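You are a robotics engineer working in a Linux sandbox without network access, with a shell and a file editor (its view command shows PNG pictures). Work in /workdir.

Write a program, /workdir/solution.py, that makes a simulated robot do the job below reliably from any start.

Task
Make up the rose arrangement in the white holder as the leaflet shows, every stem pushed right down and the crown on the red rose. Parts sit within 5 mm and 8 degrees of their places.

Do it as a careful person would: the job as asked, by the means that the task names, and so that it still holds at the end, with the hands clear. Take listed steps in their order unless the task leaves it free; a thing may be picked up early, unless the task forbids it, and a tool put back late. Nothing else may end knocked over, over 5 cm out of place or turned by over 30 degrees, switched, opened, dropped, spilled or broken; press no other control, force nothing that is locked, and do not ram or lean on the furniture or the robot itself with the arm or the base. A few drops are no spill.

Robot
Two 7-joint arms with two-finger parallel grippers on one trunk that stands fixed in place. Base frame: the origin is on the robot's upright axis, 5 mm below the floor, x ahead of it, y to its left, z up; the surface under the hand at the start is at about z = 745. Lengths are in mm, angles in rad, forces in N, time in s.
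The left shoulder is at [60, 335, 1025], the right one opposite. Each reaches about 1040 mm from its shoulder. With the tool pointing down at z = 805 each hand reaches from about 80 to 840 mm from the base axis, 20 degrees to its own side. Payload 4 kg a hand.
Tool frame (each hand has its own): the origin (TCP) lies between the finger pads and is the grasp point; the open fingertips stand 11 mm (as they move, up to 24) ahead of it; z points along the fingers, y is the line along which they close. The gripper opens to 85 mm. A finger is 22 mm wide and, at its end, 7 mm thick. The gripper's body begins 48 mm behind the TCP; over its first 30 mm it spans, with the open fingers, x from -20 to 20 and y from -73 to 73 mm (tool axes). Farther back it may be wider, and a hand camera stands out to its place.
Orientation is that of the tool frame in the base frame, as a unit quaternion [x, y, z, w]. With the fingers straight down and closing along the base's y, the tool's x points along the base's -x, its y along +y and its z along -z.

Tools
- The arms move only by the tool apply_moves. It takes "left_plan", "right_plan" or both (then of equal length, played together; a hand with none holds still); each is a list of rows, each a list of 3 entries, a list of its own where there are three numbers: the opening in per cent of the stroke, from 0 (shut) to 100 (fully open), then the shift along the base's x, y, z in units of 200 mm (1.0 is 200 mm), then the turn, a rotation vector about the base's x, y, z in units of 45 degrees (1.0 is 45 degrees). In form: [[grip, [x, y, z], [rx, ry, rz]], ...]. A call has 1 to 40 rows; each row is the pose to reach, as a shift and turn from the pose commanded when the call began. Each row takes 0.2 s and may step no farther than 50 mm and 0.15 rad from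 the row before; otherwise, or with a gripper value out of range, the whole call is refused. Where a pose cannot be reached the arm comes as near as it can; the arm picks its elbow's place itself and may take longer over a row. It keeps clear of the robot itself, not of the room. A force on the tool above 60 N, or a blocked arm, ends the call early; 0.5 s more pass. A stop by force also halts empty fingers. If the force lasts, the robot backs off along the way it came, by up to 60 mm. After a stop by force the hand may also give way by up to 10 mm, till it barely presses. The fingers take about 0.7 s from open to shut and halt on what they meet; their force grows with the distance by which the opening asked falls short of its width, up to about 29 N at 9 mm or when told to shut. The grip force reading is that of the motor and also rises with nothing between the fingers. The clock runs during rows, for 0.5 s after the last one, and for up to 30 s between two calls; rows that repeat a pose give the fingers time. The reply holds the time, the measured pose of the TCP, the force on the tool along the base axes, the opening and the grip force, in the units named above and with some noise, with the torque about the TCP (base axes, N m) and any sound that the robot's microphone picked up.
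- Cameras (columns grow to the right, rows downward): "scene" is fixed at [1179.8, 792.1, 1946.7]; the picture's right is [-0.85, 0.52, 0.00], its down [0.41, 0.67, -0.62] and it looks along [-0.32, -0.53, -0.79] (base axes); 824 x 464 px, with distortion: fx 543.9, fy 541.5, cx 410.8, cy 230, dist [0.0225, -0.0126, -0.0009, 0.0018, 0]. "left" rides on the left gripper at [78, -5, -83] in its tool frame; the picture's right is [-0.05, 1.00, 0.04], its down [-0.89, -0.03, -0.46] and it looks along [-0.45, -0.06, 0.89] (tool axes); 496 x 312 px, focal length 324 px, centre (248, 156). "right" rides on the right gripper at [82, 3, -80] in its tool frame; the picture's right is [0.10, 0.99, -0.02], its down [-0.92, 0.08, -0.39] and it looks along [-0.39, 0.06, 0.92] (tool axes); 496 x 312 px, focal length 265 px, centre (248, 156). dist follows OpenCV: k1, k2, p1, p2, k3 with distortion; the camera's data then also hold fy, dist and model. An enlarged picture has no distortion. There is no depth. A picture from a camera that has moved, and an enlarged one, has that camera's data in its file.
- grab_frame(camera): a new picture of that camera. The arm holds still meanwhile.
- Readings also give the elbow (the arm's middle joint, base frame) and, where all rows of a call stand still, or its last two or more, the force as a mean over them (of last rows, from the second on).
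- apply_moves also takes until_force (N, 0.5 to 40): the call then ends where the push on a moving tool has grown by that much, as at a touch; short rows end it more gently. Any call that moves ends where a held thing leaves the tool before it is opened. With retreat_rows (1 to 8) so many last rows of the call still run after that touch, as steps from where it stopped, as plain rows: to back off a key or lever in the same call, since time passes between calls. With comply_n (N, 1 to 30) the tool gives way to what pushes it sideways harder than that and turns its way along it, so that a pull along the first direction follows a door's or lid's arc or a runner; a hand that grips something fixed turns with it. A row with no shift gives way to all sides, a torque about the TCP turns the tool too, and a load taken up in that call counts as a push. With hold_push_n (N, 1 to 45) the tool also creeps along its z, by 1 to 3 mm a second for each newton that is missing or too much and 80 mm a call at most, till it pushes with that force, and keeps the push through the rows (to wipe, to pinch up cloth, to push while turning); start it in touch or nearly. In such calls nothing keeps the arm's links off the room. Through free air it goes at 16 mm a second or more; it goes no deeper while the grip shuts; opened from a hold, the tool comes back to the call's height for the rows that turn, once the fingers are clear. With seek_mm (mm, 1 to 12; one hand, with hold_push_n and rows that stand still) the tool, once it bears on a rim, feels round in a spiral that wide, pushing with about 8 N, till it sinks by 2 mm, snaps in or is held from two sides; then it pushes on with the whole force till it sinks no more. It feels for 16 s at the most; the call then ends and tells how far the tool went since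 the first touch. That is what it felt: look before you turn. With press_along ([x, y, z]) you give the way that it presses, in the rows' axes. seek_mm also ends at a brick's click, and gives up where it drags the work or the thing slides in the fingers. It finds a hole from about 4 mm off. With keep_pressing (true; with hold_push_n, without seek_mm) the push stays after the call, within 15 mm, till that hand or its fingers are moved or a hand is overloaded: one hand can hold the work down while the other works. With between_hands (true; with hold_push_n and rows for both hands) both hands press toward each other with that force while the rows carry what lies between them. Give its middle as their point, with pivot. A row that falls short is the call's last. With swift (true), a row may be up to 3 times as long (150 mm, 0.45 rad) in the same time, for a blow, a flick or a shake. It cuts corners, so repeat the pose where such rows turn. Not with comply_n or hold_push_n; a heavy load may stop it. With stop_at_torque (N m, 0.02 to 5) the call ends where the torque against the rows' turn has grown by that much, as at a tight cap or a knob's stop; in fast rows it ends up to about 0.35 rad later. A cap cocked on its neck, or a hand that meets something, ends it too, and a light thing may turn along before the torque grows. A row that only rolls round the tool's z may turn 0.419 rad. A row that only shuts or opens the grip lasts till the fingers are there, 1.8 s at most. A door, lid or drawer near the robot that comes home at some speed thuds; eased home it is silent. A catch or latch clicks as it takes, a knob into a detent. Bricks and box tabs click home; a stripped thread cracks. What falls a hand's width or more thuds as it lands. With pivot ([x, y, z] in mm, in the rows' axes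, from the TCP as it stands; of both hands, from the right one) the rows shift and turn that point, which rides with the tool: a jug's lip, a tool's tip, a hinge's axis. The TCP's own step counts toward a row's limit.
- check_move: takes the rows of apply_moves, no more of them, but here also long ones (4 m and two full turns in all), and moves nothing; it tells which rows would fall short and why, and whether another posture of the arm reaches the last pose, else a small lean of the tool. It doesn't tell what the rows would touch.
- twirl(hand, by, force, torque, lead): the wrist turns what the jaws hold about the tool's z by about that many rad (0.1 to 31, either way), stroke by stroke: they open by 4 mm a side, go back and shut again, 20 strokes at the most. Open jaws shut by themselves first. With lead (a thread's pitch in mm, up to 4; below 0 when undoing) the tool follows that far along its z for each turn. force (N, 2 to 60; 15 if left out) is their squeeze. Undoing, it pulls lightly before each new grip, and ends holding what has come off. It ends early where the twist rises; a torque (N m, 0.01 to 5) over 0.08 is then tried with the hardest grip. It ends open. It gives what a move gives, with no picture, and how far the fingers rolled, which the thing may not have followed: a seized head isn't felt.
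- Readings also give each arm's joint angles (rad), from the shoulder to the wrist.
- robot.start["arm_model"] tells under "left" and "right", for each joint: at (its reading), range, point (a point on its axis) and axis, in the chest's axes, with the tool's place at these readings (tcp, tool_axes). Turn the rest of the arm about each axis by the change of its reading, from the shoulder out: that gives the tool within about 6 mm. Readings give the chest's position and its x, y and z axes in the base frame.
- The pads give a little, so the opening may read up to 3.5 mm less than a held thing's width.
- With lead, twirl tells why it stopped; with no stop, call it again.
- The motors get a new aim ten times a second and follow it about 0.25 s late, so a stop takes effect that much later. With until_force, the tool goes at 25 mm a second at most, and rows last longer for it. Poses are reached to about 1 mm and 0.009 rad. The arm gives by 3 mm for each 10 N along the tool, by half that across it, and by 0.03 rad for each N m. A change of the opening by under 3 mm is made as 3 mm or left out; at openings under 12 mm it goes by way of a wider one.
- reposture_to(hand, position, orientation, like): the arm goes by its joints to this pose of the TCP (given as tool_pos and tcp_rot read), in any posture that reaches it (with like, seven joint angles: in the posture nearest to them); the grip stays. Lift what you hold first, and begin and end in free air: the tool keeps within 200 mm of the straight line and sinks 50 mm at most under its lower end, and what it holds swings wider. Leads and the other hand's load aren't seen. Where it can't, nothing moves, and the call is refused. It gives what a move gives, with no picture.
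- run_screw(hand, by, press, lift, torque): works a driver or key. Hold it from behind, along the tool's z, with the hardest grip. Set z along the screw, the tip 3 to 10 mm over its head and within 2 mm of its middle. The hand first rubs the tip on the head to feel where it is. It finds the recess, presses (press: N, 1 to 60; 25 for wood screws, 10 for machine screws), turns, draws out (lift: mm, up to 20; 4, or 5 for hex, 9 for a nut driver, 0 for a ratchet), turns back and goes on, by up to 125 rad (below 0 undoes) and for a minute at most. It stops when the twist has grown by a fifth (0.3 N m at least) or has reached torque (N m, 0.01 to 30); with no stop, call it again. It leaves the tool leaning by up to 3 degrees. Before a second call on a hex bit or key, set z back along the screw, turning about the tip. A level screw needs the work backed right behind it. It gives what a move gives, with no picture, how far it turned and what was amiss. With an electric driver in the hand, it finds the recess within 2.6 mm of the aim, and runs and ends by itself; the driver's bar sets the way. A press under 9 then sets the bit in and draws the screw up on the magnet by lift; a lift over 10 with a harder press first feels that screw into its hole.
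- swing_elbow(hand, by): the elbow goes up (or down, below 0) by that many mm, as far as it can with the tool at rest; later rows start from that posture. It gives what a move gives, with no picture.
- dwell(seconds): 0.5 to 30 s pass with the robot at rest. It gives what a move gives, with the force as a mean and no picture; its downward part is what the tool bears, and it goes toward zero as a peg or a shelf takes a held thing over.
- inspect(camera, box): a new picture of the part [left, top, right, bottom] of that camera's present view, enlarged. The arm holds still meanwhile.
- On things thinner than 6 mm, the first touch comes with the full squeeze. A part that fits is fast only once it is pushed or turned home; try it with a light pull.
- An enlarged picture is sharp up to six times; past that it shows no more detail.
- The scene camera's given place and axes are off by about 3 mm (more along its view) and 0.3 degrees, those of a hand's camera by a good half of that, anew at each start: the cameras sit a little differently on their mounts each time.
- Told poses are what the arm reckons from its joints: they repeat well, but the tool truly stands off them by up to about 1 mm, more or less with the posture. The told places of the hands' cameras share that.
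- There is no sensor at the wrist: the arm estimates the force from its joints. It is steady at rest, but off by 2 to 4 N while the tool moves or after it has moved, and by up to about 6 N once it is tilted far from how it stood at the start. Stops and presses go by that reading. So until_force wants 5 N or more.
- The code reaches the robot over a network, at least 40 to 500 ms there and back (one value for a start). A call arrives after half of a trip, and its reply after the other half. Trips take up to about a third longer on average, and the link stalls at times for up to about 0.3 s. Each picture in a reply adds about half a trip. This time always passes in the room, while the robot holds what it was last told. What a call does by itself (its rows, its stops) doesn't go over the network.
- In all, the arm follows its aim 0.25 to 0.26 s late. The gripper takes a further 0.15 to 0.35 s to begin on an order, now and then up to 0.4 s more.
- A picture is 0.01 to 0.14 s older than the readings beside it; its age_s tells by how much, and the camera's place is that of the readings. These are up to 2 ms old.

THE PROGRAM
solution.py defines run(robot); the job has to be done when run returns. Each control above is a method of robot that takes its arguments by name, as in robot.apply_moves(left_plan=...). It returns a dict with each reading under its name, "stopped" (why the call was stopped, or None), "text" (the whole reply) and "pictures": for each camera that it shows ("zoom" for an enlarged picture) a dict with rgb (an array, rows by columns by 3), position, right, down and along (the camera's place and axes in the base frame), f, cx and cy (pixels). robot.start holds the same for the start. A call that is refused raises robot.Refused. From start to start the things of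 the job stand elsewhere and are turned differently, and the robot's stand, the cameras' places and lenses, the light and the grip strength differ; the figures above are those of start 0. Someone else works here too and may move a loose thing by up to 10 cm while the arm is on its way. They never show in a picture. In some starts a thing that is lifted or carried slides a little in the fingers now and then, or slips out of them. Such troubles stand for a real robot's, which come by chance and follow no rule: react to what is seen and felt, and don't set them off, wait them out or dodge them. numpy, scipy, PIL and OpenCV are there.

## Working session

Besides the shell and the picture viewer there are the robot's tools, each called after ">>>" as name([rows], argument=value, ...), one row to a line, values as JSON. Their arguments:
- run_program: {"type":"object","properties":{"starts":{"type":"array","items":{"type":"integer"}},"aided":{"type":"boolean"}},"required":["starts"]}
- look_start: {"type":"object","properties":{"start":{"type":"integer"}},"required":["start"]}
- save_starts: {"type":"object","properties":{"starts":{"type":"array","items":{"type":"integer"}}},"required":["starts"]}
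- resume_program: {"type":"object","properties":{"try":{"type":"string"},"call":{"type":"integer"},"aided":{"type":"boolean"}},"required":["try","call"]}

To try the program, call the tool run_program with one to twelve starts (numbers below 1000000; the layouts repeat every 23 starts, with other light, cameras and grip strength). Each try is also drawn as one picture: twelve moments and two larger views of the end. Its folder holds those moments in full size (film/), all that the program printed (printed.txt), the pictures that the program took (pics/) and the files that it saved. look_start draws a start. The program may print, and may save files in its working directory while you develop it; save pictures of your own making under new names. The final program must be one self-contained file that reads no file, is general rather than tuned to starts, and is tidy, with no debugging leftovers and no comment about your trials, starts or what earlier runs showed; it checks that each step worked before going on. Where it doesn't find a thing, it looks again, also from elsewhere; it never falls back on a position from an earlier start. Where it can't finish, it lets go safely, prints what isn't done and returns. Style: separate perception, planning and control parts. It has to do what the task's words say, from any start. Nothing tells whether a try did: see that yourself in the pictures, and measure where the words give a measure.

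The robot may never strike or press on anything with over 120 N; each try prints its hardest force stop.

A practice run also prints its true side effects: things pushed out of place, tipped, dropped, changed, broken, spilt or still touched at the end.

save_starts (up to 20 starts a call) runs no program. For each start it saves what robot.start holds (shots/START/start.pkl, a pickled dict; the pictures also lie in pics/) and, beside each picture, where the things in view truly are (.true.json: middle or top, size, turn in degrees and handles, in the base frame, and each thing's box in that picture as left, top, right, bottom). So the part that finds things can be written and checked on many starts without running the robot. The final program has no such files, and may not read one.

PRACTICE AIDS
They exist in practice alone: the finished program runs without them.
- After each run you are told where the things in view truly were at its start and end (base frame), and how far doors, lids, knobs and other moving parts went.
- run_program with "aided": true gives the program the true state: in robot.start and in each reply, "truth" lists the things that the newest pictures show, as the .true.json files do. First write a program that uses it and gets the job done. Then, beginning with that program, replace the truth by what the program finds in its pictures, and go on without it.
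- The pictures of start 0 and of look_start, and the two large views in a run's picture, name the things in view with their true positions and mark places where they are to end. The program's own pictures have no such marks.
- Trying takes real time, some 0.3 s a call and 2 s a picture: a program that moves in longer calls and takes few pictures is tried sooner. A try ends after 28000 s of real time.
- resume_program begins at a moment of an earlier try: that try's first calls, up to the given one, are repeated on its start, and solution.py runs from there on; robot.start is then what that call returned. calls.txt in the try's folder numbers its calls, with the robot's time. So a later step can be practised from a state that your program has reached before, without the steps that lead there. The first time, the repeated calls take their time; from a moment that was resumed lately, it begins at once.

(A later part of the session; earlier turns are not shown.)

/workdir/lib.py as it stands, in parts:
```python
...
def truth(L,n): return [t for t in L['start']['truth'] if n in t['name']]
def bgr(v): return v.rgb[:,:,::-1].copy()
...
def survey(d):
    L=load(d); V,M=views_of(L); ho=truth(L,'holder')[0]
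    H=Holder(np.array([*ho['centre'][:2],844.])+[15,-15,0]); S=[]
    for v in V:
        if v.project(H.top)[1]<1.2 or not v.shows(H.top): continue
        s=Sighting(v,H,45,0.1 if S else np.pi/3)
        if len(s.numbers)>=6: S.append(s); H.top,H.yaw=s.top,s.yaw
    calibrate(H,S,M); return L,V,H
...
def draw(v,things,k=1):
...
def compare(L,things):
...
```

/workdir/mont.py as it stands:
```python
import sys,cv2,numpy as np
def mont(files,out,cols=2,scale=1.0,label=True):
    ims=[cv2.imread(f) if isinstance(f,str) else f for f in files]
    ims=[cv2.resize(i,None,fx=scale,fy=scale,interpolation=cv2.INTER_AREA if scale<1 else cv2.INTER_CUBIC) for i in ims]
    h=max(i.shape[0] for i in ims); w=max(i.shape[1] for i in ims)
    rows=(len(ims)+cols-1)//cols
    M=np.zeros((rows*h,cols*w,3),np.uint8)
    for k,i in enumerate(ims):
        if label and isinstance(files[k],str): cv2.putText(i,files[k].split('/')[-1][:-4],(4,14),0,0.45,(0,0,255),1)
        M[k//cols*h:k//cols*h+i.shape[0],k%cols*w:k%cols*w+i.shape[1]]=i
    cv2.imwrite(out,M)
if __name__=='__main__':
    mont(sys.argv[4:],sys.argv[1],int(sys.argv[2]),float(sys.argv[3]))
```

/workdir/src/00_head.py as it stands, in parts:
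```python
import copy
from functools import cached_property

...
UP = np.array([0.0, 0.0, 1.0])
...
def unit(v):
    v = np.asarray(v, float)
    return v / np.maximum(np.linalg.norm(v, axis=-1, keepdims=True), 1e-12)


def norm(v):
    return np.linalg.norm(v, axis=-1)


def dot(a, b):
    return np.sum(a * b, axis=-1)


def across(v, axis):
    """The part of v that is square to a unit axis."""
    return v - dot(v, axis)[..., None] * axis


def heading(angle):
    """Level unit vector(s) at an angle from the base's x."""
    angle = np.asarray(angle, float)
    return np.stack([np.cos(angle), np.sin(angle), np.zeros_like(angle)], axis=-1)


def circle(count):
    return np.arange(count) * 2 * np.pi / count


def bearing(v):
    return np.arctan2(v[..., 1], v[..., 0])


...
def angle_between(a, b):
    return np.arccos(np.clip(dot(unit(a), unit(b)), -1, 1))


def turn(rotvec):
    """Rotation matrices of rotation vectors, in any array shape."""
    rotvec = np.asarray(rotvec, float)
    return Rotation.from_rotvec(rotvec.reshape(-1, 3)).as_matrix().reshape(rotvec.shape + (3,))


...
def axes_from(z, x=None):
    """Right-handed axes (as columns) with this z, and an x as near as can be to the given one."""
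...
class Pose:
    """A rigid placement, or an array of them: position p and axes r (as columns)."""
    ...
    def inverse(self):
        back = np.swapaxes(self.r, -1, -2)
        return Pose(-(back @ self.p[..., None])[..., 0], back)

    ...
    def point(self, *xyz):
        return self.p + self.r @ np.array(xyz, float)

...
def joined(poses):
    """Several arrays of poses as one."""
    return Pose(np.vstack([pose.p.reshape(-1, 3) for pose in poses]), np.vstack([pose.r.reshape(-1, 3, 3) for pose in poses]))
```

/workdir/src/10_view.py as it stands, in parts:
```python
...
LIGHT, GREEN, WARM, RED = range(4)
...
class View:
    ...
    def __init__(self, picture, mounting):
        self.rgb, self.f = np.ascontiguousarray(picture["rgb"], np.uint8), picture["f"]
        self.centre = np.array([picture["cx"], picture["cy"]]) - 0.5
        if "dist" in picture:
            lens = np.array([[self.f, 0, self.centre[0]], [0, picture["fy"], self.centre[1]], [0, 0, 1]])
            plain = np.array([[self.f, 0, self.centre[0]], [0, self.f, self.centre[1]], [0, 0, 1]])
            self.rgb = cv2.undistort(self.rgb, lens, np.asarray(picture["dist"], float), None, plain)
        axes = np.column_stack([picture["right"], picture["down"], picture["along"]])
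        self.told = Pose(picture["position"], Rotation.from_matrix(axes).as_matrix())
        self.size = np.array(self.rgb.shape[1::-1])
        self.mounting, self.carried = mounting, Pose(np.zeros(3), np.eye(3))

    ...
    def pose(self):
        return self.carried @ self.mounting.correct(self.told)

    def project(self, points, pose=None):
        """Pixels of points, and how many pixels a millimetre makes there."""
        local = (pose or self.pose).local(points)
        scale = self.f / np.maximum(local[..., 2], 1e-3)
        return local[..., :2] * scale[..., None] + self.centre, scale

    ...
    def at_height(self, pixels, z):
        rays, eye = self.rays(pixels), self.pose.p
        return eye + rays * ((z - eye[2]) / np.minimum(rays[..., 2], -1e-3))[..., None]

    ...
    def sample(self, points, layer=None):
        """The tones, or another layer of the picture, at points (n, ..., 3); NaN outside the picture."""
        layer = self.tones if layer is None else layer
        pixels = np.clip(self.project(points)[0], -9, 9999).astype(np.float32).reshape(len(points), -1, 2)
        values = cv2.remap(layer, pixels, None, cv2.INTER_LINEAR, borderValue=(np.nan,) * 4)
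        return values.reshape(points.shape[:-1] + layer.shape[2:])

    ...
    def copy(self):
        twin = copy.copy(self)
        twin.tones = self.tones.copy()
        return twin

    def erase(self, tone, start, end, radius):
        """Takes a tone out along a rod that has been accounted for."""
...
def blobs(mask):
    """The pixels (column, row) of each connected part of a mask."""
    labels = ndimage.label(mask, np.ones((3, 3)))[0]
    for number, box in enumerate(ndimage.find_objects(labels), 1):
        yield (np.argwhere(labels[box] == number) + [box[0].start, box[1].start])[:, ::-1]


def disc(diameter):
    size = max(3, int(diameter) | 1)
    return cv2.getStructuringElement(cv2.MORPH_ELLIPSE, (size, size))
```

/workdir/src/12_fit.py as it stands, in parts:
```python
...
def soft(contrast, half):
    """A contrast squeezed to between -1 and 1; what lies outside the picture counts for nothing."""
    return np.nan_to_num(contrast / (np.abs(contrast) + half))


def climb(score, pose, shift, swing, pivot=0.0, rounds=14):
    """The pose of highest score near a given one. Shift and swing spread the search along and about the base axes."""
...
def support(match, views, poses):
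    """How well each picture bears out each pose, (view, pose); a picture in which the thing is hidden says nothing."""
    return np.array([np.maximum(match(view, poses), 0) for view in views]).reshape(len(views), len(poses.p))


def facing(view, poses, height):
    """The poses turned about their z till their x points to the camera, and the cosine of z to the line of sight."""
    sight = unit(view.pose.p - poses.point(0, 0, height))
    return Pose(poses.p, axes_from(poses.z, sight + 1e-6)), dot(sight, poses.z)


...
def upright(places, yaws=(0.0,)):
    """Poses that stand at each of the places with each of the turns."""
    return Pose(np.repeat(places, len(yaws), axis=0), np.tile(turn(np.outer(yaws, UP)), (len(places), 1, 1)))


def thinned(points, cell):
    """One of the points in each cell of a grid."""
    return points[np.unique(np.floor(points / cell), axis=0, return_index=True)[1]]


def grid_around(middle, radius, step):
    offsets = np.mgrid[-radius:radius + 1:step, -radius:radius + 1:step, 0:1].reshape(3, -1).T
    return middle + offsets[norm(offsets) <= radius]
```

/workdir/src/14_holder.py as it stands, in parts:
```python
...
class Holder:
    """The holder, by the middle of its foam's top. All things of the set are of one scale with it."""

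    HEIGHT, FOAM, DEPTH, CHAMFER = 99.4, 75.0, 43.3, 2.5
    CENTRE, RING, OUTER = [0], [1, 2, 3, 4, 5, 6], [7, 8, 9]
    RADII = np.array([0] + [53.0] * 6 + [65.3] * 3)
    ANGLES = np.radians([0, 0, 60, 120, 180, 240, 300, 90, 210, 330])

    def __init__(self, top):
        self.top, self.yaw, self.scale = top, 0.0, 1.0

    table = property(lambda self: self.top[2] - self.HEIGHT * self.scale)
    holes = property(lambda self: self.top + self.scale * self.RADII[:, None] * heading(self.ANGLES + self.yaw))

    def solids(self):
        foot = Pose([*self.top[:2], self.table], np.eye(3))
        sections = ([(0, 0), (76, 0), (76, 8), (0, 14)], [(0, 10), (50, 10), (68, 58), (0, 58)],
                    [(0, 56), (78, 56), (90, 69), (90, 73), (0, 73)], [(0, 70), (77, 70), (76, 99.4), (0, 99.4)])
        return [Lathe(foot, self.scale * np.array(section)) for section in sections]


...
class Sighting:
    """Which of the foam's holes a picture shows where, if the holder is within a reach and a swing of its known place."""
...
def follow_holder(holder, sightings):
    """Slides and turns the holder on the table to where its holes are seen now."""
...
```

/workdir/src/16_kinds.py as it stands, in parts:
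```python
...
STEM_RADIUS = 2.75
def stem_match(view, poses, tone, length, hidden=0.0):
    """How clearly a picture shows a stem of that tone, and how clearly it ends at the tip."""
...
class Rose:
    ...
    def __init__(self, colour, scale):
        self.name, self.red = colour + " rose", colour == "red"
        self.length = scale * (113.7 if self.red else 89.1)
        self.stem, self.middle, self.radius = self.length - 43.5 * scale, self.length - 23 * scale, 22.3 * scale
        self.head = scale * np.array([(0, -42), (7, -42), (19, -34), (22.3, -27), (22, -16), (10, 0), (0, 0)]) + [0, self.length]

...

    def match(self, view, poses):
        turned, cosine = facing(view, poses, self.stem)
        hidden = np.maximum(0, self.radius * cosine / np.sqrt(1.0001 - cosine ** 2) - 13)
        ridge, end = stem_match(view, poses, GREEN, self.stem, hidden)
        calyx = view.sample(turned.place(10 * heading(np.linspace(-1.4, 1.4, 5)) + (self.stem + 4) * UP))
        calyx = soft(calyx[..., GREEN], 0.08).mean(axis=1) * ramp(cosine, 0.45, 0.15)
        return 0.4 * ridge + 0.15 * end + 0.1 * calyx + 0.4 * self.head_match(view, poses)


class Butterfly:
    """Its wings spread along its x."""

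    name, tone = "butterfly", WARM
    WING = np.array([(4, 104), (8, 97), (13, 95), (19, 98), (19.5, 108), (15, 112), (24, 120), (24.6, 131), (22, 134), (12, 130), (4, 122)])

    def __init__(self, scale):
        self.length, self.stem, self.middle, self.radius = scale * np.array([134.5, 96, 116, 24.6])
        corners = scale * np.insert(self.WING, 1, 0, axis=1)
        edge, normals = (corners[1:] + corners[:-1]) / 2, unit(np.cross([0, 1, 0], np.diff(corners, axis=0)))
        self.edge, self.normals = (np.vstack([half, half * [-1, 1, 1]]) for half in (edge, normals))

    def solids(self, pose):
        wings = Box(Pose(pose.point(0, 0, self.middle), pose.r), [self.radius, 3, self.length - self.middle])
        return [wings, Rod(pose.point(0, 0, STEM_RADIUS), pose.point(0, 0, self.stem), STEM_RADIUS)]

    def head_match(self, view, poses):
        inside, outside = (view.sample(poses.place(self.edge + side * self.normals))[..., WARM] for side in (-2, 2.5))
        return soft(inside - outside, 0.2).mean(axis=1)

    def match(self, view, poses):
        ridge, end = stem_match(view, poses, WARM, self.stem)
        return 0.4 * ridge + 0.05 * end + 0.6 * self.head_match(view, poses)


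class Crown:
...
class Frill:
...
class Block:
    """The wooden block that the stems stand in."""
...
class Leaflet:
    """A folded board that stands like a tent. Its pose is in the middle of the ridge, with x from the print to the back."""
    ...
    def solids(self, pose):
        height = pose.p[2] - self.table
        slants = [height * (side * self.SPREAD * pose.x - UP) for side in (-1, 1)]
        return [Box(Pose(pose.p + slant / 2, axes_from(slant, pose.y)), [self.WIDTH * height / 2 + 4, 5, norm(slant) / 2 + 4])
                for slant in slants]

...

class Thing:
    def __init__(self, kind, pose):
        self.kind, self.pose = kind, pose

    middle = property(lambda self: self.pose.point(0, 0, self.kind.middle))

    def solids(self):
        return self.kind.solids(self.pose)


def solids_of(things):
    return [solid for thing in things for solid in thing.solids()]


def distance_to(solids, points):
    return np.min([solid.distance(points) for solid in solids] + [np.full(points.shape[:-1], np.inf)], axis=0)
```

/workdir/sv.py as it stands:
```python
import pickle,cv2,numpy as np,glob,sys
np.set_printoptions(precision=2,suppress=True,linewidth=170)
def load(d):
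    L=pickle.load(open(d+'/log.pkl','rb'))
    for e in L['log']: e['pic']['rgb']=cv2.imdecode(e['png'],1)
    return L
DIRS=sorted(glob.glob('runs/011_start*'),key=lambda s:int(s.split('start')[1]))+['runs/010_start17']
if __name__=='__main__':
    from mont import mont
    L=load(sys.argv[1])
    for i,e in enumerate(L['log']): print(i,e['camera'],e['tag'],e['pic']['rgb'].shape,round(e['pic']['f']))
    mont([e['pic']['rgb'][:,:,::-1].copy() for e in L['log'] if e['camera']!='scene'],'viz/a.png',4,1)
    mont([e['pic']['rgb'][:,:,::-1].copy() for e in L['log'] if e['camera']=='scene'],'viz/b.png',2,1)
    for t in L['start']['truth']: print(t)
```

```bash
cd /workdir && ls runs/011_start0 && python3 - <<'EOF'
s=open('src/10_view.py').read()
s=s.replace("self.mounting, self.carried = mounting, Pose(np.zeros(3), np.eye(3))","self.mounting = mounting").replace("self.carried @ self.mounting","self.mounting")
open('src/10_view.py','w').write(s)
s=open('src/16_kinds.py').read()
s=s.replace("[self.WIDTH * height / 2 + 4, 5, norm(slant) / 2 + 4]","[self.WIDTH * height / 2 + 4, 6, norm(slant) / 2 + 4]")
s=s.replace('''class Thing:
    def __init__(self, kind, pose):
        self.kind, self.pose = kind, pose
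''','''class Thing:
    """Something that was found: its kind and pose, the pictures that show it, and how clearly the two best do."""

    def __init__(self, kind, pose, views=(), seen=(0.0,)):
        self.kind, self.pose = kind, pose
        self.views = [view for view, merit in zip(views, seen) if merit > 0.3]
        self.best, self.second = np.sort(np.r_[0, 0, seen])[:-3:-1]
        self.stands = False
''')
open('src/16_kinds.py','w').write(s)
EOF
cat > src/18_find.py <<'EOF'


# ---------------------------------------------------------------- Perception: finding things

def fit(kind, views, seeds, shift, swing, match=None, pivot=0.0, tries=1, penalty=lambda poses: 0):
    """The thing near one of the seed poses that the pictures bear out best."""
    match = match or kind.match

    def score(poses):
        return support(match, views, poses).sum(axis=0) - penalty(poses)

    seeds = joined([seeds])
    found = joined([climb(score, seeds[k], shift, swing, pivot) for k in np.argsort(-score(seeds))[:tries]])
    best = found[np.argmax(score(found))]
    return Thing(kind, best, views, support(match, views, best[None])[:, 0])


def patches(views, tone, level, height, smallest, largest):
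    """Middles of the patches of a tone that have a fitting area (mm2), taken to be at a height."""
    places = []
    for view in views:
        for pixels in blobs(view.tones[..., tone] > level):
            if len(pixels) > 8:
                place = view.at_height(pixels.mean(axis=0), height)
                if smallest < len(pixels) / view.project(place)[1] ** 2 < largest:
                    places.append(place)
    return np.reshape(places, (-1, 3))


def find_leaflet(views, kind, near):
    seeds = []
    right, up = kind.PRINTS[0][:2]
    for height in range(225, 320, 15):
        places = patches(views, GREEN, 0.15, kind.table + up * height, 900, 9000)
        prints = upright(thinned(places[norm(places - near) < 650], 8), circle(48))
        seeds.append(prints @ Pose(-height * kind.on_face(right, up), np.eye(3)))
    if len(joined(seeds).p):
        leaflet = fit(kind, views, joined(seeds), 10, [0, 0, 0.06], tries=3)
        return leaflet if leaflet.best > 0.4 else None


def find_block(views, kind, near, radius):
    places = grid_around(near, radius, 12)
    square = grid_around(2 * kind.half[2] * UP, 90, 30)
    wooden = np.max([np.mean(view.sample(places[:, None] + square)[..., WARM] > 0.25, axis=1) for view in views], axis=0)
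    if wooden.max() >= 0.5:
        seeds = upright(places[wooden >= 0.5][:1500], circle(36)[:18])
        rough = fit(kind, views, seeds, [8, 8, 0], [0, 0, 0.08], partial(kind.match, width=12)).pose
        block = fit(kind, views, upright(rough.p[None], bearing(rough.x) + circle(2)), [3, 3, 0], [0, 0, 0.03], tries=2)
        return block if block.best > 0.4 else None


def find_frill(views, kind, near, radius):
    """The frill standing level, with its foot at the height of near."""
    rough = fit(kind, views, upright(grid_around(near, radius, 8)), [4, 4, 0], 0, partial(kind.match, width=14))
    frill = fit(kind, views, rough.pose, [2, 2, 0], 0)
    return frill if frill.best > 0.3 else None


def find_crown(views, kind, near, radius, solids):
    places = patches(views, WARM, 0.3, near[2] + kind.middle, 80, 1500)
    places = places[(norm(places - near) < radius) & (distance_to(solids, places) > 10)]
    if len(places):
        seeds = upright((thinned(places, 6)[:, None] + grid_around(-kind.middle * UP, 12, 3)).reshape(-1, 3))
        crown = fit(kind, views, seeds, [2, 2, 0], 0)
        return crown if crown.best > 0.4 else None


def stem_points(views, tone, near, radius, height, solids):
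    """Points in the room that two or more pictures show on something thin of that tone."""
    scales = [view.f / norm(view.pose.p - near) for view in views]
    layers = [cv2.morphologyEx(view.tones[..., tone], cv2.MORPH_TOPHAT, disc(14 * scale)) for view, scale in zip(views, scales)]
    found = [np.zeros((0, 3))]
    for view, layer, scale in zip(views, layers, scales):
        crest = (layer > 0.09) & (layer > 0.85 * cv2.dilate(layer, disc(5)))
        pixels = thinned(np.argwhere(crest)[:, ::-1], 5 * scale)
        pixels = pixels[norm(view.at_height(pixels, near[2]) - near) < radius]
        if len(pixels):
            points = np.stack([view.at_height(pixels, near[2] + z) for z in np.arange(1, height, 2.0)], axis=1)
            votes = sum(soft(other.sample(points, thin), 0.1) * (angle_between(other.pose.p - points, view.pose.p - points) > 0.2)
                        for other, thin in zip(views, layers))
            enough = np.maximum(0.45, 0.7 * votes.max(axis=1, keepdims=True))
            found.append(points[(votes > enough) & (votes >= ndimage.maximum_filter1d(votes, 11))])
    points = thinned(np.vstack(found), 3)
    return points[distance_to(solids, points) > 0]


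def stem_seeds(views, tone, points):
    """Poses of stems that begin at one of the points and run through another; the best of those that are alike."""
    spans = norm(points[:, None] - points)
    first, second = np.nonzero((spans > 9) & (spans < 50))
    lines = thinned(np.hstack([points[first], 20 * unit(points[second] - points[first])]), 3)
    lines = lines[::len(lines) // 12000 + 1]
    seeds = Pose(lines[:, :3] - lines[:, 3:] / 8, axes_from(lines[:, 3:], np.cross(UP, lines[:, 3:]) + 1e-6))
    if not len(lines):
        return seeds
    order = np.argsort(-support(lambda view, poses: sum(stem_match(view, poses, tone, 30)), views, seeds).sum(axis=0))
    return seeds[order[np.sort(np.unique(np.floor(lines[order] / 6), axis=0, return_index=True)[1])[:2500]]]


def find_loose(views, kinds, count, near, radius, solids):
    """Up to count stemmed parts of the kinds that lie about in any attitude; near is on the table."""
    def unsteady(kind, poses):
        ends = poses.place([(0, 0, 3), (0, 0, kind.middle)])
        room = np.minimum(distance_to(solids + solids_of(found), ends), ends[..., 2] - near[2])
        sunk = np.maximum(0, [0, kind.thickness / 3] - room).sum(axis=1)
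        return 0.1 * (sunk + np.maximum(0, room[:, 1] - kind.radius - 6))

    tone, found = kinds[0].tone, []
    views = [view.copy() for view in views]
    seeds = stem_seeds(views, tone, stem_points(views, tone, near, radius, 150, solids))
    while len(seeds.p) and len(found) < count:
        thing = max((fit(kind, views, seeds, 2.5, 0.1, pivot=kind.stem / 2, tries=2, penalty=partial(unsteady, kind)) for kind in kinds),
                    key=lambda thing: thing.best + thing.second - unsteady(thing.kind, thing.pose[None])[0])
        if thing.best < 0.4:
            break
        if thing.best > 0.5 and thing.second > 0.3 and thing.pose.z[2] < 0.9:
            found.append(thing)
            thing.views = [view.copy() for view in thing.views]
        for view in views:
            view.erase(tone, thing.pose.p, thing.pose.point(0, 0, thing.kind.stem), 5)
            view.erase(tone, thing.pose.point(0, 0, thing.kind.stem + 14), thing.middle, thing.kind.radius)
        seeds = seeds[distance_to(thing.solids(), seeds.p) > 4]
    return found


def fit_standing(views, kind, pose):
    """A part whose tip is at the bottom of a hole, and how it leans there."""
    def strain(poses):
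        return 10 * np.maximum(0, angle_between(poses.z, UP) - 0.08) + 0.05 * norm(poses.p - pose.p) ** 2

    thing = fit(kind, views, pose, 0.5, [0.03, 0.03, 0.1], kind.head_match, penalty=strain)
    thing.stands = True
    return thing


def find_standing(views, block, roses, butterfly):
    """The roses and butterflies that stand in the block's holes."""
    found = []
    for number, tip in enumerate(block.pose.place(block.kind.bottoms)):
        kinds, enough = (roses, 1.15) if number < len(Block.ROSE_HOLES) else ([butterfly], 0.85)
        thing = max((fit_standing(views, kind, Pose(tip, block.pose.r)) for kind in kinds), key=lambda t: t.best + t.second)
        if thing.best + thing.second > enough:
            found.append(thing)
    return found


# ---------------------------------------------------------------- Perception: measuring a stem

def covered(profiles, step):
    """How far each profile keeps its first value before it falls to its last, and by how much it falls."""
    high, low = profiles[..., :4].mean(axis=-1, keepdims=True), profiles[..., -5:].mean(axis=-1, keepdims=True)
    shares = np.clip((profiles - low) / np.maximum(high - low, 1e-3), 0, 1)
    return step * shares.sum(axis=-1), np.nan_to_num(high - low)[..., 0]


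def trace_stem(view, kind, pose):
    """Points that a picture shows on the middle line of a stem, and in the middle of its round end if that is clear."""
    turned = facing(view, pose, 0)[0]
    line = pose.place(np.outer(np.arange(5, kind.stem - 2, 2.0), UP))
    offsets = np.arange(0.125, 6.5, 0.25)[:, None] * np.array([1, -1])[:, None, None] * turned.y
    sides, contrast = covered(view.sample(line[:, None, None] + offsets)[..., kind.tone], 0.25)
    clear = (contrast.min(axis=1) > 0.08) & (np.abs(sides.sum(axis=1) - 2 * STEM_RADIUS) < 1.6)
    line = (line + (sides[:, :1] - sides[:, 1:]) / 2 * turned.y)[clear]
    if clear.sum() < 4:
        return line[:0], line[:0]
    outward = -unit(across(pose.z, unit(view.pose.p - pose.p)))
    start = pose.point(0, 0, STEM_RADIUS) - 1.5 * outward
    run, contrast = covered(view.sample(start + np.arange(0.125, 8.5, 0.25)[None, :, None] * outward)[..., kind.tone], 0.25)
    end = start + (run[:, None] - sides[clear].mean()) * outward
    return line, end[(contrast > 0.08) & clear[:4].any()]


def measure_stem(views, trust, kind, rough):
    """The pose of a stem from pictures whose cameras may be off by so many mm, with the doubt of its tip and lean."""
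    traces = [trace_stem(view, kind, rough) for view in views]

    def posed(values):
        return rough @ Pose(values[:3], turn(np.r_[values[3:5], 0]))

    def misfit(values):
        pose = posed(values)
        parts = [values[:5] / [8, 8, 8, 0.2, 0.2], values[5:]]
        for view, (line, end), offset in zip(views, traces, values[5:].reshape(-1, 3) * np.c_[trust]):
            eye = view.pose.p
            parts.append(dot(line + offset - pose.p, unit(np.cross(pose.z, line - eye))) / 0.3)
            parts.append(dot(end + offset - pose.point(0, 0, STEM_RADIUS), unit(across(pose.z, unit(end - eye)))) / 0.4)
        return np.concatenate(parts)

    result = least_squares(misfit, np.zeros(5 + 3 * len(views)), loss="soft_l1", f_scale=2)
    doubt = np.sqrt(np.diag(np.linalg.pinv(result.jac.T @ result.jac))) * max(1, np.abs(result.x[5:]).max() / 2)
    return posed(result.x), norm(doubt[:3] * [1, 1, 0.4]), doubt[3:5].max()
EOF
cat > src/20_scene.py <<'EOF'


# ---------------------------------------------------------------- Perception: what is where

class Scene:
    """All that is known of the things on the table, and which places of the arrangement are filled."""

    EXTENT = 520

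    def __init__(self, holder):
        self.holder, self.leaflet, self.block = holder, None, None
        self.loose, self.seated = [], {}
        self.ground = holder.top + 70 * heading(circle(8))
        self.size_up()

    def size_up(self):
        """The kinds of part at the holder's scale, and the leaflet's steps with the places that each fills."""
        scale = self.holder.scale
        self.frill, self.cream, self.red = Frill(scale), Rose("cream", scale), Rose("red", scale)
        self.butterfly, self.crown = Butterfly(scale), Crown(scale)
        self.steps = {self.frill: ["frill"], self.cream: Holder.RING, self.red: Holder.CENTRE,
                      self.butterfly: Holder.OUTER, self.crown: ["crown"]}

    table = property(lambda self: self.holder.table)
    foot = property(lambda self: np.r_[self.holder.top[:2], self.table])
    fixtures = property(lambda self: [thing for thing in (self.leaflet, self.block) if thing] + list(self.seated.values()))

    def solids(self, without=None):
        return self.holder.solids() + solids_of(thing for thing in self.fixtures + self.loose if thing is not without)

    def open_places(self, kind):
        return [place for place in self.steps[kind] if place not in self.seated]

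    def spares(self, kind):
        return [thing for thing in self.loose if thing.kind is kind]

    def lacking(self, kind):
        return len(self.open_places(kind)) - len(self.spares(kind))

    def seat(self, place):
        """The pose that a part has when it is home in that place."""
        holder = self.holder
        if place == "frill":
            return Pose(self.foot + holder.DISH * holder.scale * UP, np.eye(3))
        if place == "crown":
            bud = self.seated[Holder.CENTRE[0]].pose.point(0, 0, self.red.length - self.red.bud)
            return Pose(bud + 0.3 * across(holder.top - bud, UP), np.eye(3))
        return Pose(holder.holes[place] - holder.DEPTH * holder.scale * UP, turn((holder.ANGLES[place] + holder.yaw + np.pi / 2) * UP))

    def over_table(self, points):
        """How far points are inside the part of the table on which things have been seen to stand."""
        hull = cv2.convexHull(self.ground[:, :2].astype(np.float32))
        return np.array([cv2.pointPolygonTest(hull, (float(x), float(y)), True) for x, y, _ in points])

    def take_stock(self, views):
        """Finds anew all that isn't in the holder; tells whether nothing is missing."""
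        foot, roses = self.foot, [self.cream, self.red]
        self.leaflet = find_leaflet(views, Leaflet(self.table), foot) or self.leaflet
        self.block = find_block(views, Block(self.holder.scale), foot, self.EXTENT) or self.block
        self.loose = find_standing(views, self.block, roses, self.butterfly) if self.block else []
        if self.lacking(self.frill):
            self.admit([find_frill(views, self.frill, foot, self.EXTENT)])
        if self.lacking(self.crown):
            self.admit([find_crown(views, self.crown, foot, self.EXTENT, self.solids())])
        for kinds in (roses, [self.butterfly]):
            count = sum(max(0, self.lacking(kind)) for kind in kinds)
            if count:
                self.admit(find_loose(views, kinds, count + 1, foot, self.EXTENT + 150, self.solids()))
        spots = [thing.middle[None] for thing in self.loose]
        spots += [self.block.pose.place(heading(circle(8)) * self.block.kind.half)] if self.block else []
        self.ground = np.vstack([self.ground, *spots, *([self.leaflet.pose.p] if self.leaflet else [])])
        return self.leaflet and self.block and not any(self.lacking(kind) for kind in self.steps)

    def admit(self, things):
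        """Adds found parts, keeping the clearest where there are more than the set has left."""
        ranked = sorted(self.loose + [thing for thing in things if thing], key=lambda thing: -thing.best - thing.second)
        self.loose = []
        for thing in ranked:
            if self.lacking(thing.kind) > 0:
                self.loose.append(thing)

    def track_holder(self, views):
        """Follows the holder, which may have been nudged or moved; tells whether its place is sure."""
        holder, frill = self.holder, self.seated.get("frill")
        before, moved = Pose(holder.top, turn(holder.yaw * UP)), False
        trial = copy.copy(holder)
        empty = [number for number in range(len(holder.holes)) if number not in self.seated]
        if frill:
            rim = find_frill(views, self.frill, frill.pose.p, 150)
            if rim is None:
                return False
            moved = norm(rim.pose.p - self.seat("frill").p) > 6
            trial.top = holder.top + moved * (rim.pose.p - frill.pose.p)
        reach, swing = (7, np.pi if moved else 0.12) if frill else (130, np.pi / 3)
        sightings = [Sighting(view, trial, reach, swing, empty) for view in views if empty]
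        sightings = [s for s in sightings if len(s.numbers) >= min(len(empty), 2 + moved if frill else 5)]
        if sightings:
            follow_holder(holder, sorted(sightings, key=lambda sighting: -len(sighting.numbers)))
        elif not frill or moved and empty:
            return False
        else:
            holder.top = trial.top
        motion = Pose(holder.top, turn(holder.yaw * UP)) @ before.inverse()
        for thing in self.seated.values():
            thing.pose = rim.pose if thing is frill else motion @ thing.pose
        return True
EOF
python3 - <<'EOF'
s=open('/workdir/src/00_head.py').read()
s=s.replace("import cached_property","import cached_property, partial")
open('/workdir/src/00_head.py','w').write(s)
s=open('/workdir/src/14_holder.py').read()
s=s.replace("HEIGHT, FOAM, DEPTH, CHAMFER = 99.4, 75.0, 43.3, 2.5","HEIGHT, DISH, FOAM, DEPTH, CHAMFER = 99.4, 71.0, 75.0, 43.3, 2.5")
open('/workdir/src/14_holder.py','w').write(s)
s=open('/workdir/src/16_kinds.py').read()
s=s.replace('''        self.head = scale''','''        self.thickness, self.bud = 2 * self.radius, 14 * scale
        self.head = scale''')
s=s.replace('''    name, tone = "butterfly", WARM
''','''    name, tone, thickness = "butterfly", WARM, 2 * STEM_RADIUS
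''')
s=s.replace('''    def match(self, view, poses):
        def tones(right, up):
            right, up = np.broadcast_arrays(right, up)
            face = np.stack([self.SPREAD * (up - 1), self.WIDTH * (0.5 - right), up - 1], axis=-1)
            return view.sample(poses.p[:, None] + (poses.p[:, 2] - self.table)[:, None, None] * (face @ np.swapaxes(poses.r, -1, -2)))
''','''    def on_face(self, right, up):
        """Points of the print, given as shares of its width and height, for a leaflet 1 mm high."""
        right, up = np.broadcast_arrays(right, up)
        return np.stack([self.SPREAD * (up - 1), self.WIDTH * (0.5 - right), up - 1], axis=-1)

    def match(self, view, poses):
        def tones(right, up):
            return view.sample(Pose(poses.p, (poses.p[:, 2, None, None] - self.table) * poses.r).place(self.on_face(right, up)))
''')
open('/workdir/src/16_kinds.py','w').write(s)
EOF
cat > t_find.py <<'EOF'
from lib import *
ims=[]
for d in DIRS:
    if len(sys.argv)>1 and d.split('start')[1] not in sys.argv[1:]: continue
    L,V,H=survey(d); S=Scene(H); t0=time.time()
    W=[v for v in V if v.camera!='scene' and abs(v.f-L['start']['pictures'][v.camera]['f'])<1]+V[-1:]
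    ok=S.take_stock(W); th=S.fixtures+S.loose; print(d,bool(ok),round(time.time()-t0),compare(L,th),'\n     ',' '.join('%s%d/%d'%(t.kind.name[:3],t.best*100,t.second*100) for t in th),flush=True); ims.append(draw(V[-1],th))
mont(ims[:12],'viz/a.png',3,.8)
EOF
python3 t_find.py
```

```text
calls.txt
film
film.png
log.pkl
pics
printed.txt
solution.py
runs/011_start0 True 9 blo2.0/0 cre1.3/0 cre0.4/1 red2.0/0 cre1.3/-1 but1.1/0 but2.6/0 cre1.5/-2 cre1.9/1 cro1.2/0 but2.3/0 cre0.9/2 fri2.1/0 
      lea82/36 blo91/83 cre86/83 cre84/84 red83/82 cre83/80 but83/76 but80/72 cre71/65 cre70/63 cro66/61 but69/48 cre62/55 fri47/12
runs/011_start1 False 9 blo2.1/0 cre1.1/-1 red1.7/0 cre2.9/1 cre1.4/0 cre1.6/0 but1.7/0 cre1.5/-1 but1.6/0 but1.7/0 cre0.7/0 cro1.5/0 MISSING pleated frill [460.0, 409.0, 775.0] t0 
      lea58/26 blo70/65 cre88/81 red82/81 cre87/75 cre80/79 cre82/77 but84/62 cre79/65 but80/62 but84/55 cre69/65 cro68/60
runs/011_start3 True 11 blo0.7/0 cre1.2/0 cre1.2/0 cre1.5/0 cre1.4/0 red1.2/0 cre1.4/-1 but1.6/0 cre1.0/0 but2.8/0 but1.6/0 cro0.8/0 fri1.2/0 
      lea80/52 blo71/70 cre89/77 cre84/79 cre81/80 cre82/77 red81/75 cre77/71 but78/71 cre76/69 but74/68 but73/63 cro65/63 fri43/35
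runs/011_start7 True 11 blo1.1/0 cre0.9/0 cre1.0/0 cre0.8/0 cre1.7/-2 but2.4/1 cre2.5/1 but2.4/0 red0.9/-1 but2.5/0 cro1.7/0 EXTRA cream rose [ 819. -187.  800.] fri3.5/0 MISSING cream stem rose [348.0, -49.0, 760.0] t90 
      lea82/36 blo86/74 cre83/82 cre82/82 cre83/74 cre79/72 but74/70 cre73/71 but70/69 red71/62 but73/57 cro63/63 cre59/57 fri53/16
runs/011_start8 True 11 blo0.9/0 cre1.8/1 red0.9/0 cre1.8/0 cre1.2/0 but3.1/0 cre2.0/3 but3.5/0 cre1.6/-3 cro0.9/0 but1.5/0 EXTRA cream rose [765. 112. 781.] fri0.9/0 MISSING cream stem rose [290.0, 137.0, 765.0] t90 
      lea82/47 blo85/84 cre87/81 red84/83 cre84/83 cre83/83 but78/70 cre73/73 but72/70 cre75/67 cro68/68 but69/52 cre59/56 fri41/41
runs/011_start9 True 10 blo0.5/0 cre0.8/0 cre1.0/-1 cre1.4/0 red0.7/1 cre1.4/0 cre1.4/0 but1.6/0 cre2.2/-3 cro0.9/0 but0.7/0 but0.5/1 fri1.0/0 
      lea80/46 blo84/79 cre90/83 cre85/81 cre83/82 red81/78 cre75/75 cre74/73 but76/55 cre69/58 cro63/60 but70/42 but58/37 fri43/13
runs/011_start10 True 10 blo0.9/0 cre1.6/1 cre1.2/1 cre0.7/0 but2.9/1 but2.8/0 cre0.8/0 red1.4/0 cre1.8/-1 but3.5/0 cro1.2/0 cre1.1/3 fri0.8/0 
      lea79/42 blo78/67 cre88/80 cre88/76 cre83/75 but80/77 but82/74 cre79/76 red79/75 cre78/75 but74/71 cro73/67 cre66/60 fri44/30
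runs/011_start12 True 13 blo1.0/0 cre1.1/0 cre0.9/0 but2.2/0 cre3.1/0 cre1.5/0 cre1.7/0 but2.7/0 but3.0/0 cro1.5/0 cre0.8/0 red1.5/1 fri1.2/0 
      lea75/38 blo85/73 cre82/82 cre81/79 but77/60 cre71/63 cre65/65 cre65/63 but64/58 but77/38 cro64/50 cre60/44 red57/39 fri52/30
runs/011_start14 True 10 blo1.7/0 cre2.7/0 cre1.0/0 cre2.2/0 but2.0/0 red1.8/0 cre3.1/-2 cre2.4/1 cro2.3/0 but2.9/-1 but3.3/0 EXTRA cream rose [730. 399. 797.] fri2.0/0 MISSING cream stem rose [274.0, 208.0, 765.0] t90 
      lea76/33 blo80/67 cre94/92 cre86/86 cre83/81 but82/77 red78/76 cre79/74 cre77/72 cro68/67 but79/53 but82/50 cre58/53 fri50/15
runs/011_start16 True 10 EXTRA block [580. 120. 769.] cre0.7/0 cre0.7/-1 cre0.4/0 red0.3/0 cre2.0/1 cre2.5/2 but2.6/0 cro1.6/0 but2.5/0 cre2.5/1 but1.9/0 fri0.4/0 
      lea78/44 blo90/89 cre90/87 cre90/85 cre85/85 red73/72 cre72/70 cre72/68 but70/68 cro70/66 but71/58 cre66/57 but60/54 fri47/40
runs/011_start18 True 11 blo1.6/0 cre1.7/0 cre1.5/0 cre2.2/0 but2.2/0 red2.2/-2 cre1.7/0 cro1.4/0 cre3.4/6 cre0.9/0 but3.2/1 but4.4/0 fri1.5/0 
      lea80/47 blo82/81 cre85/82 cre83/82 cre82/82 but80/76 red80/71 cre75/74 cro70/69 cre71/68 cre71/67 but74/55 but58/56 fri53/10
runs/011_start21 True 10 blo0.9/0 cre1.1/-1 cre0.7/0 cre0.9/0 but3.7/0 cre0.8/0 cre2.3/1 cro0.5/0 but1.5/0 red0.4/0 cre2.8/-2 but3.0/-1 fri0.7/0 
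      lea79/52 blo87/77 cre88/83 cre83/82 cre82/82 but82/75 cre76/74 cre75/74 cro75/69 but77/66 red70/69 cre72/58 but73/46 fri30/25
runs/010_start17 True 12 blo1.1/0 cre1.2/0 cre1.3/0 cre1.2/0 cre1.5/0 but4.3/0 cre1.1/0 but3.5/0 cro1.1/0 cre1.0/0 red2.7/0 but3.4/0 fri1.2/0 
      lea65/23 blo83/82 cre80/78 cre80/78 cre78/78 cre78/74 but74/72 cre73/69 but77/65 cro69/69 cre70/66 red81/50 but62/46 fri43/23
```

```bash
cd /workdir && rm -f viz/a.png && cat > t.py <<'EOF'
from lib import *
ims=[];acc=0
for d in DIRS:
    L,V,H=survey(d); fr=truth(L,'frill')
    if not fr: continue
    k=Frill(H.scale); P=Pose(np.r_[fr[0]['centre'][:2],H.table],np.eye(3)); W=[v for v in V if k.match(v,P[None])[0]>.15]
    if not W: continue
    tab=[]
    for r in (103,104,105,106,107,108):
        row=[]
        for h in (59,60,61,62,63,64,65):
            k.radius,k.middle=r*H.scale,h*H.scale; row.append(support(k.match,W,upright(grid_around(P.p,4,1))).max(axis=1).mean())
        tab.append(row)
    acc=acc+np.array(tab)
    v=max(W,key=lambda v:v.project(P.p)[1]); px,sc=v.project(P.p+40*UP)
    if v.camera!='scene' and len(ims)<4: ims.append(cv2.resize(bgr(v),None,fx=1,fy=1))
print(acc/12)
ims+=[cv2.imread('runs/008_start5/pics/027_zoom.png')[20:332,150:646],cv2.imread('runs/008_start5/pics/020_left.png'),cv2.imread('runs/008_start5/pics/078_right.png'),cv2.imread('runs/008_start5/pics/072_right.png')]
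mont(ims,'viz/a.png',4,1)
EOF
python3 t.py
```

```text
[[0.13 0.17 0.21 0.23 0.25 0.27 0.28]
 [0.27 0.31 0.33 0.35 0.37 0.38 0.39]
 [0.4  0.42 0.43 0.44 0.45 0.46 0.46]
 [0.46 0.48 0.48 0.48 0.48 0.48 0.47]
 [0.46 0.47 0.46 0.45 0.44 0.43 0.4 ]
 [0.39 0.38 0.36 0.34 0.32 0.3  0.25]]
```

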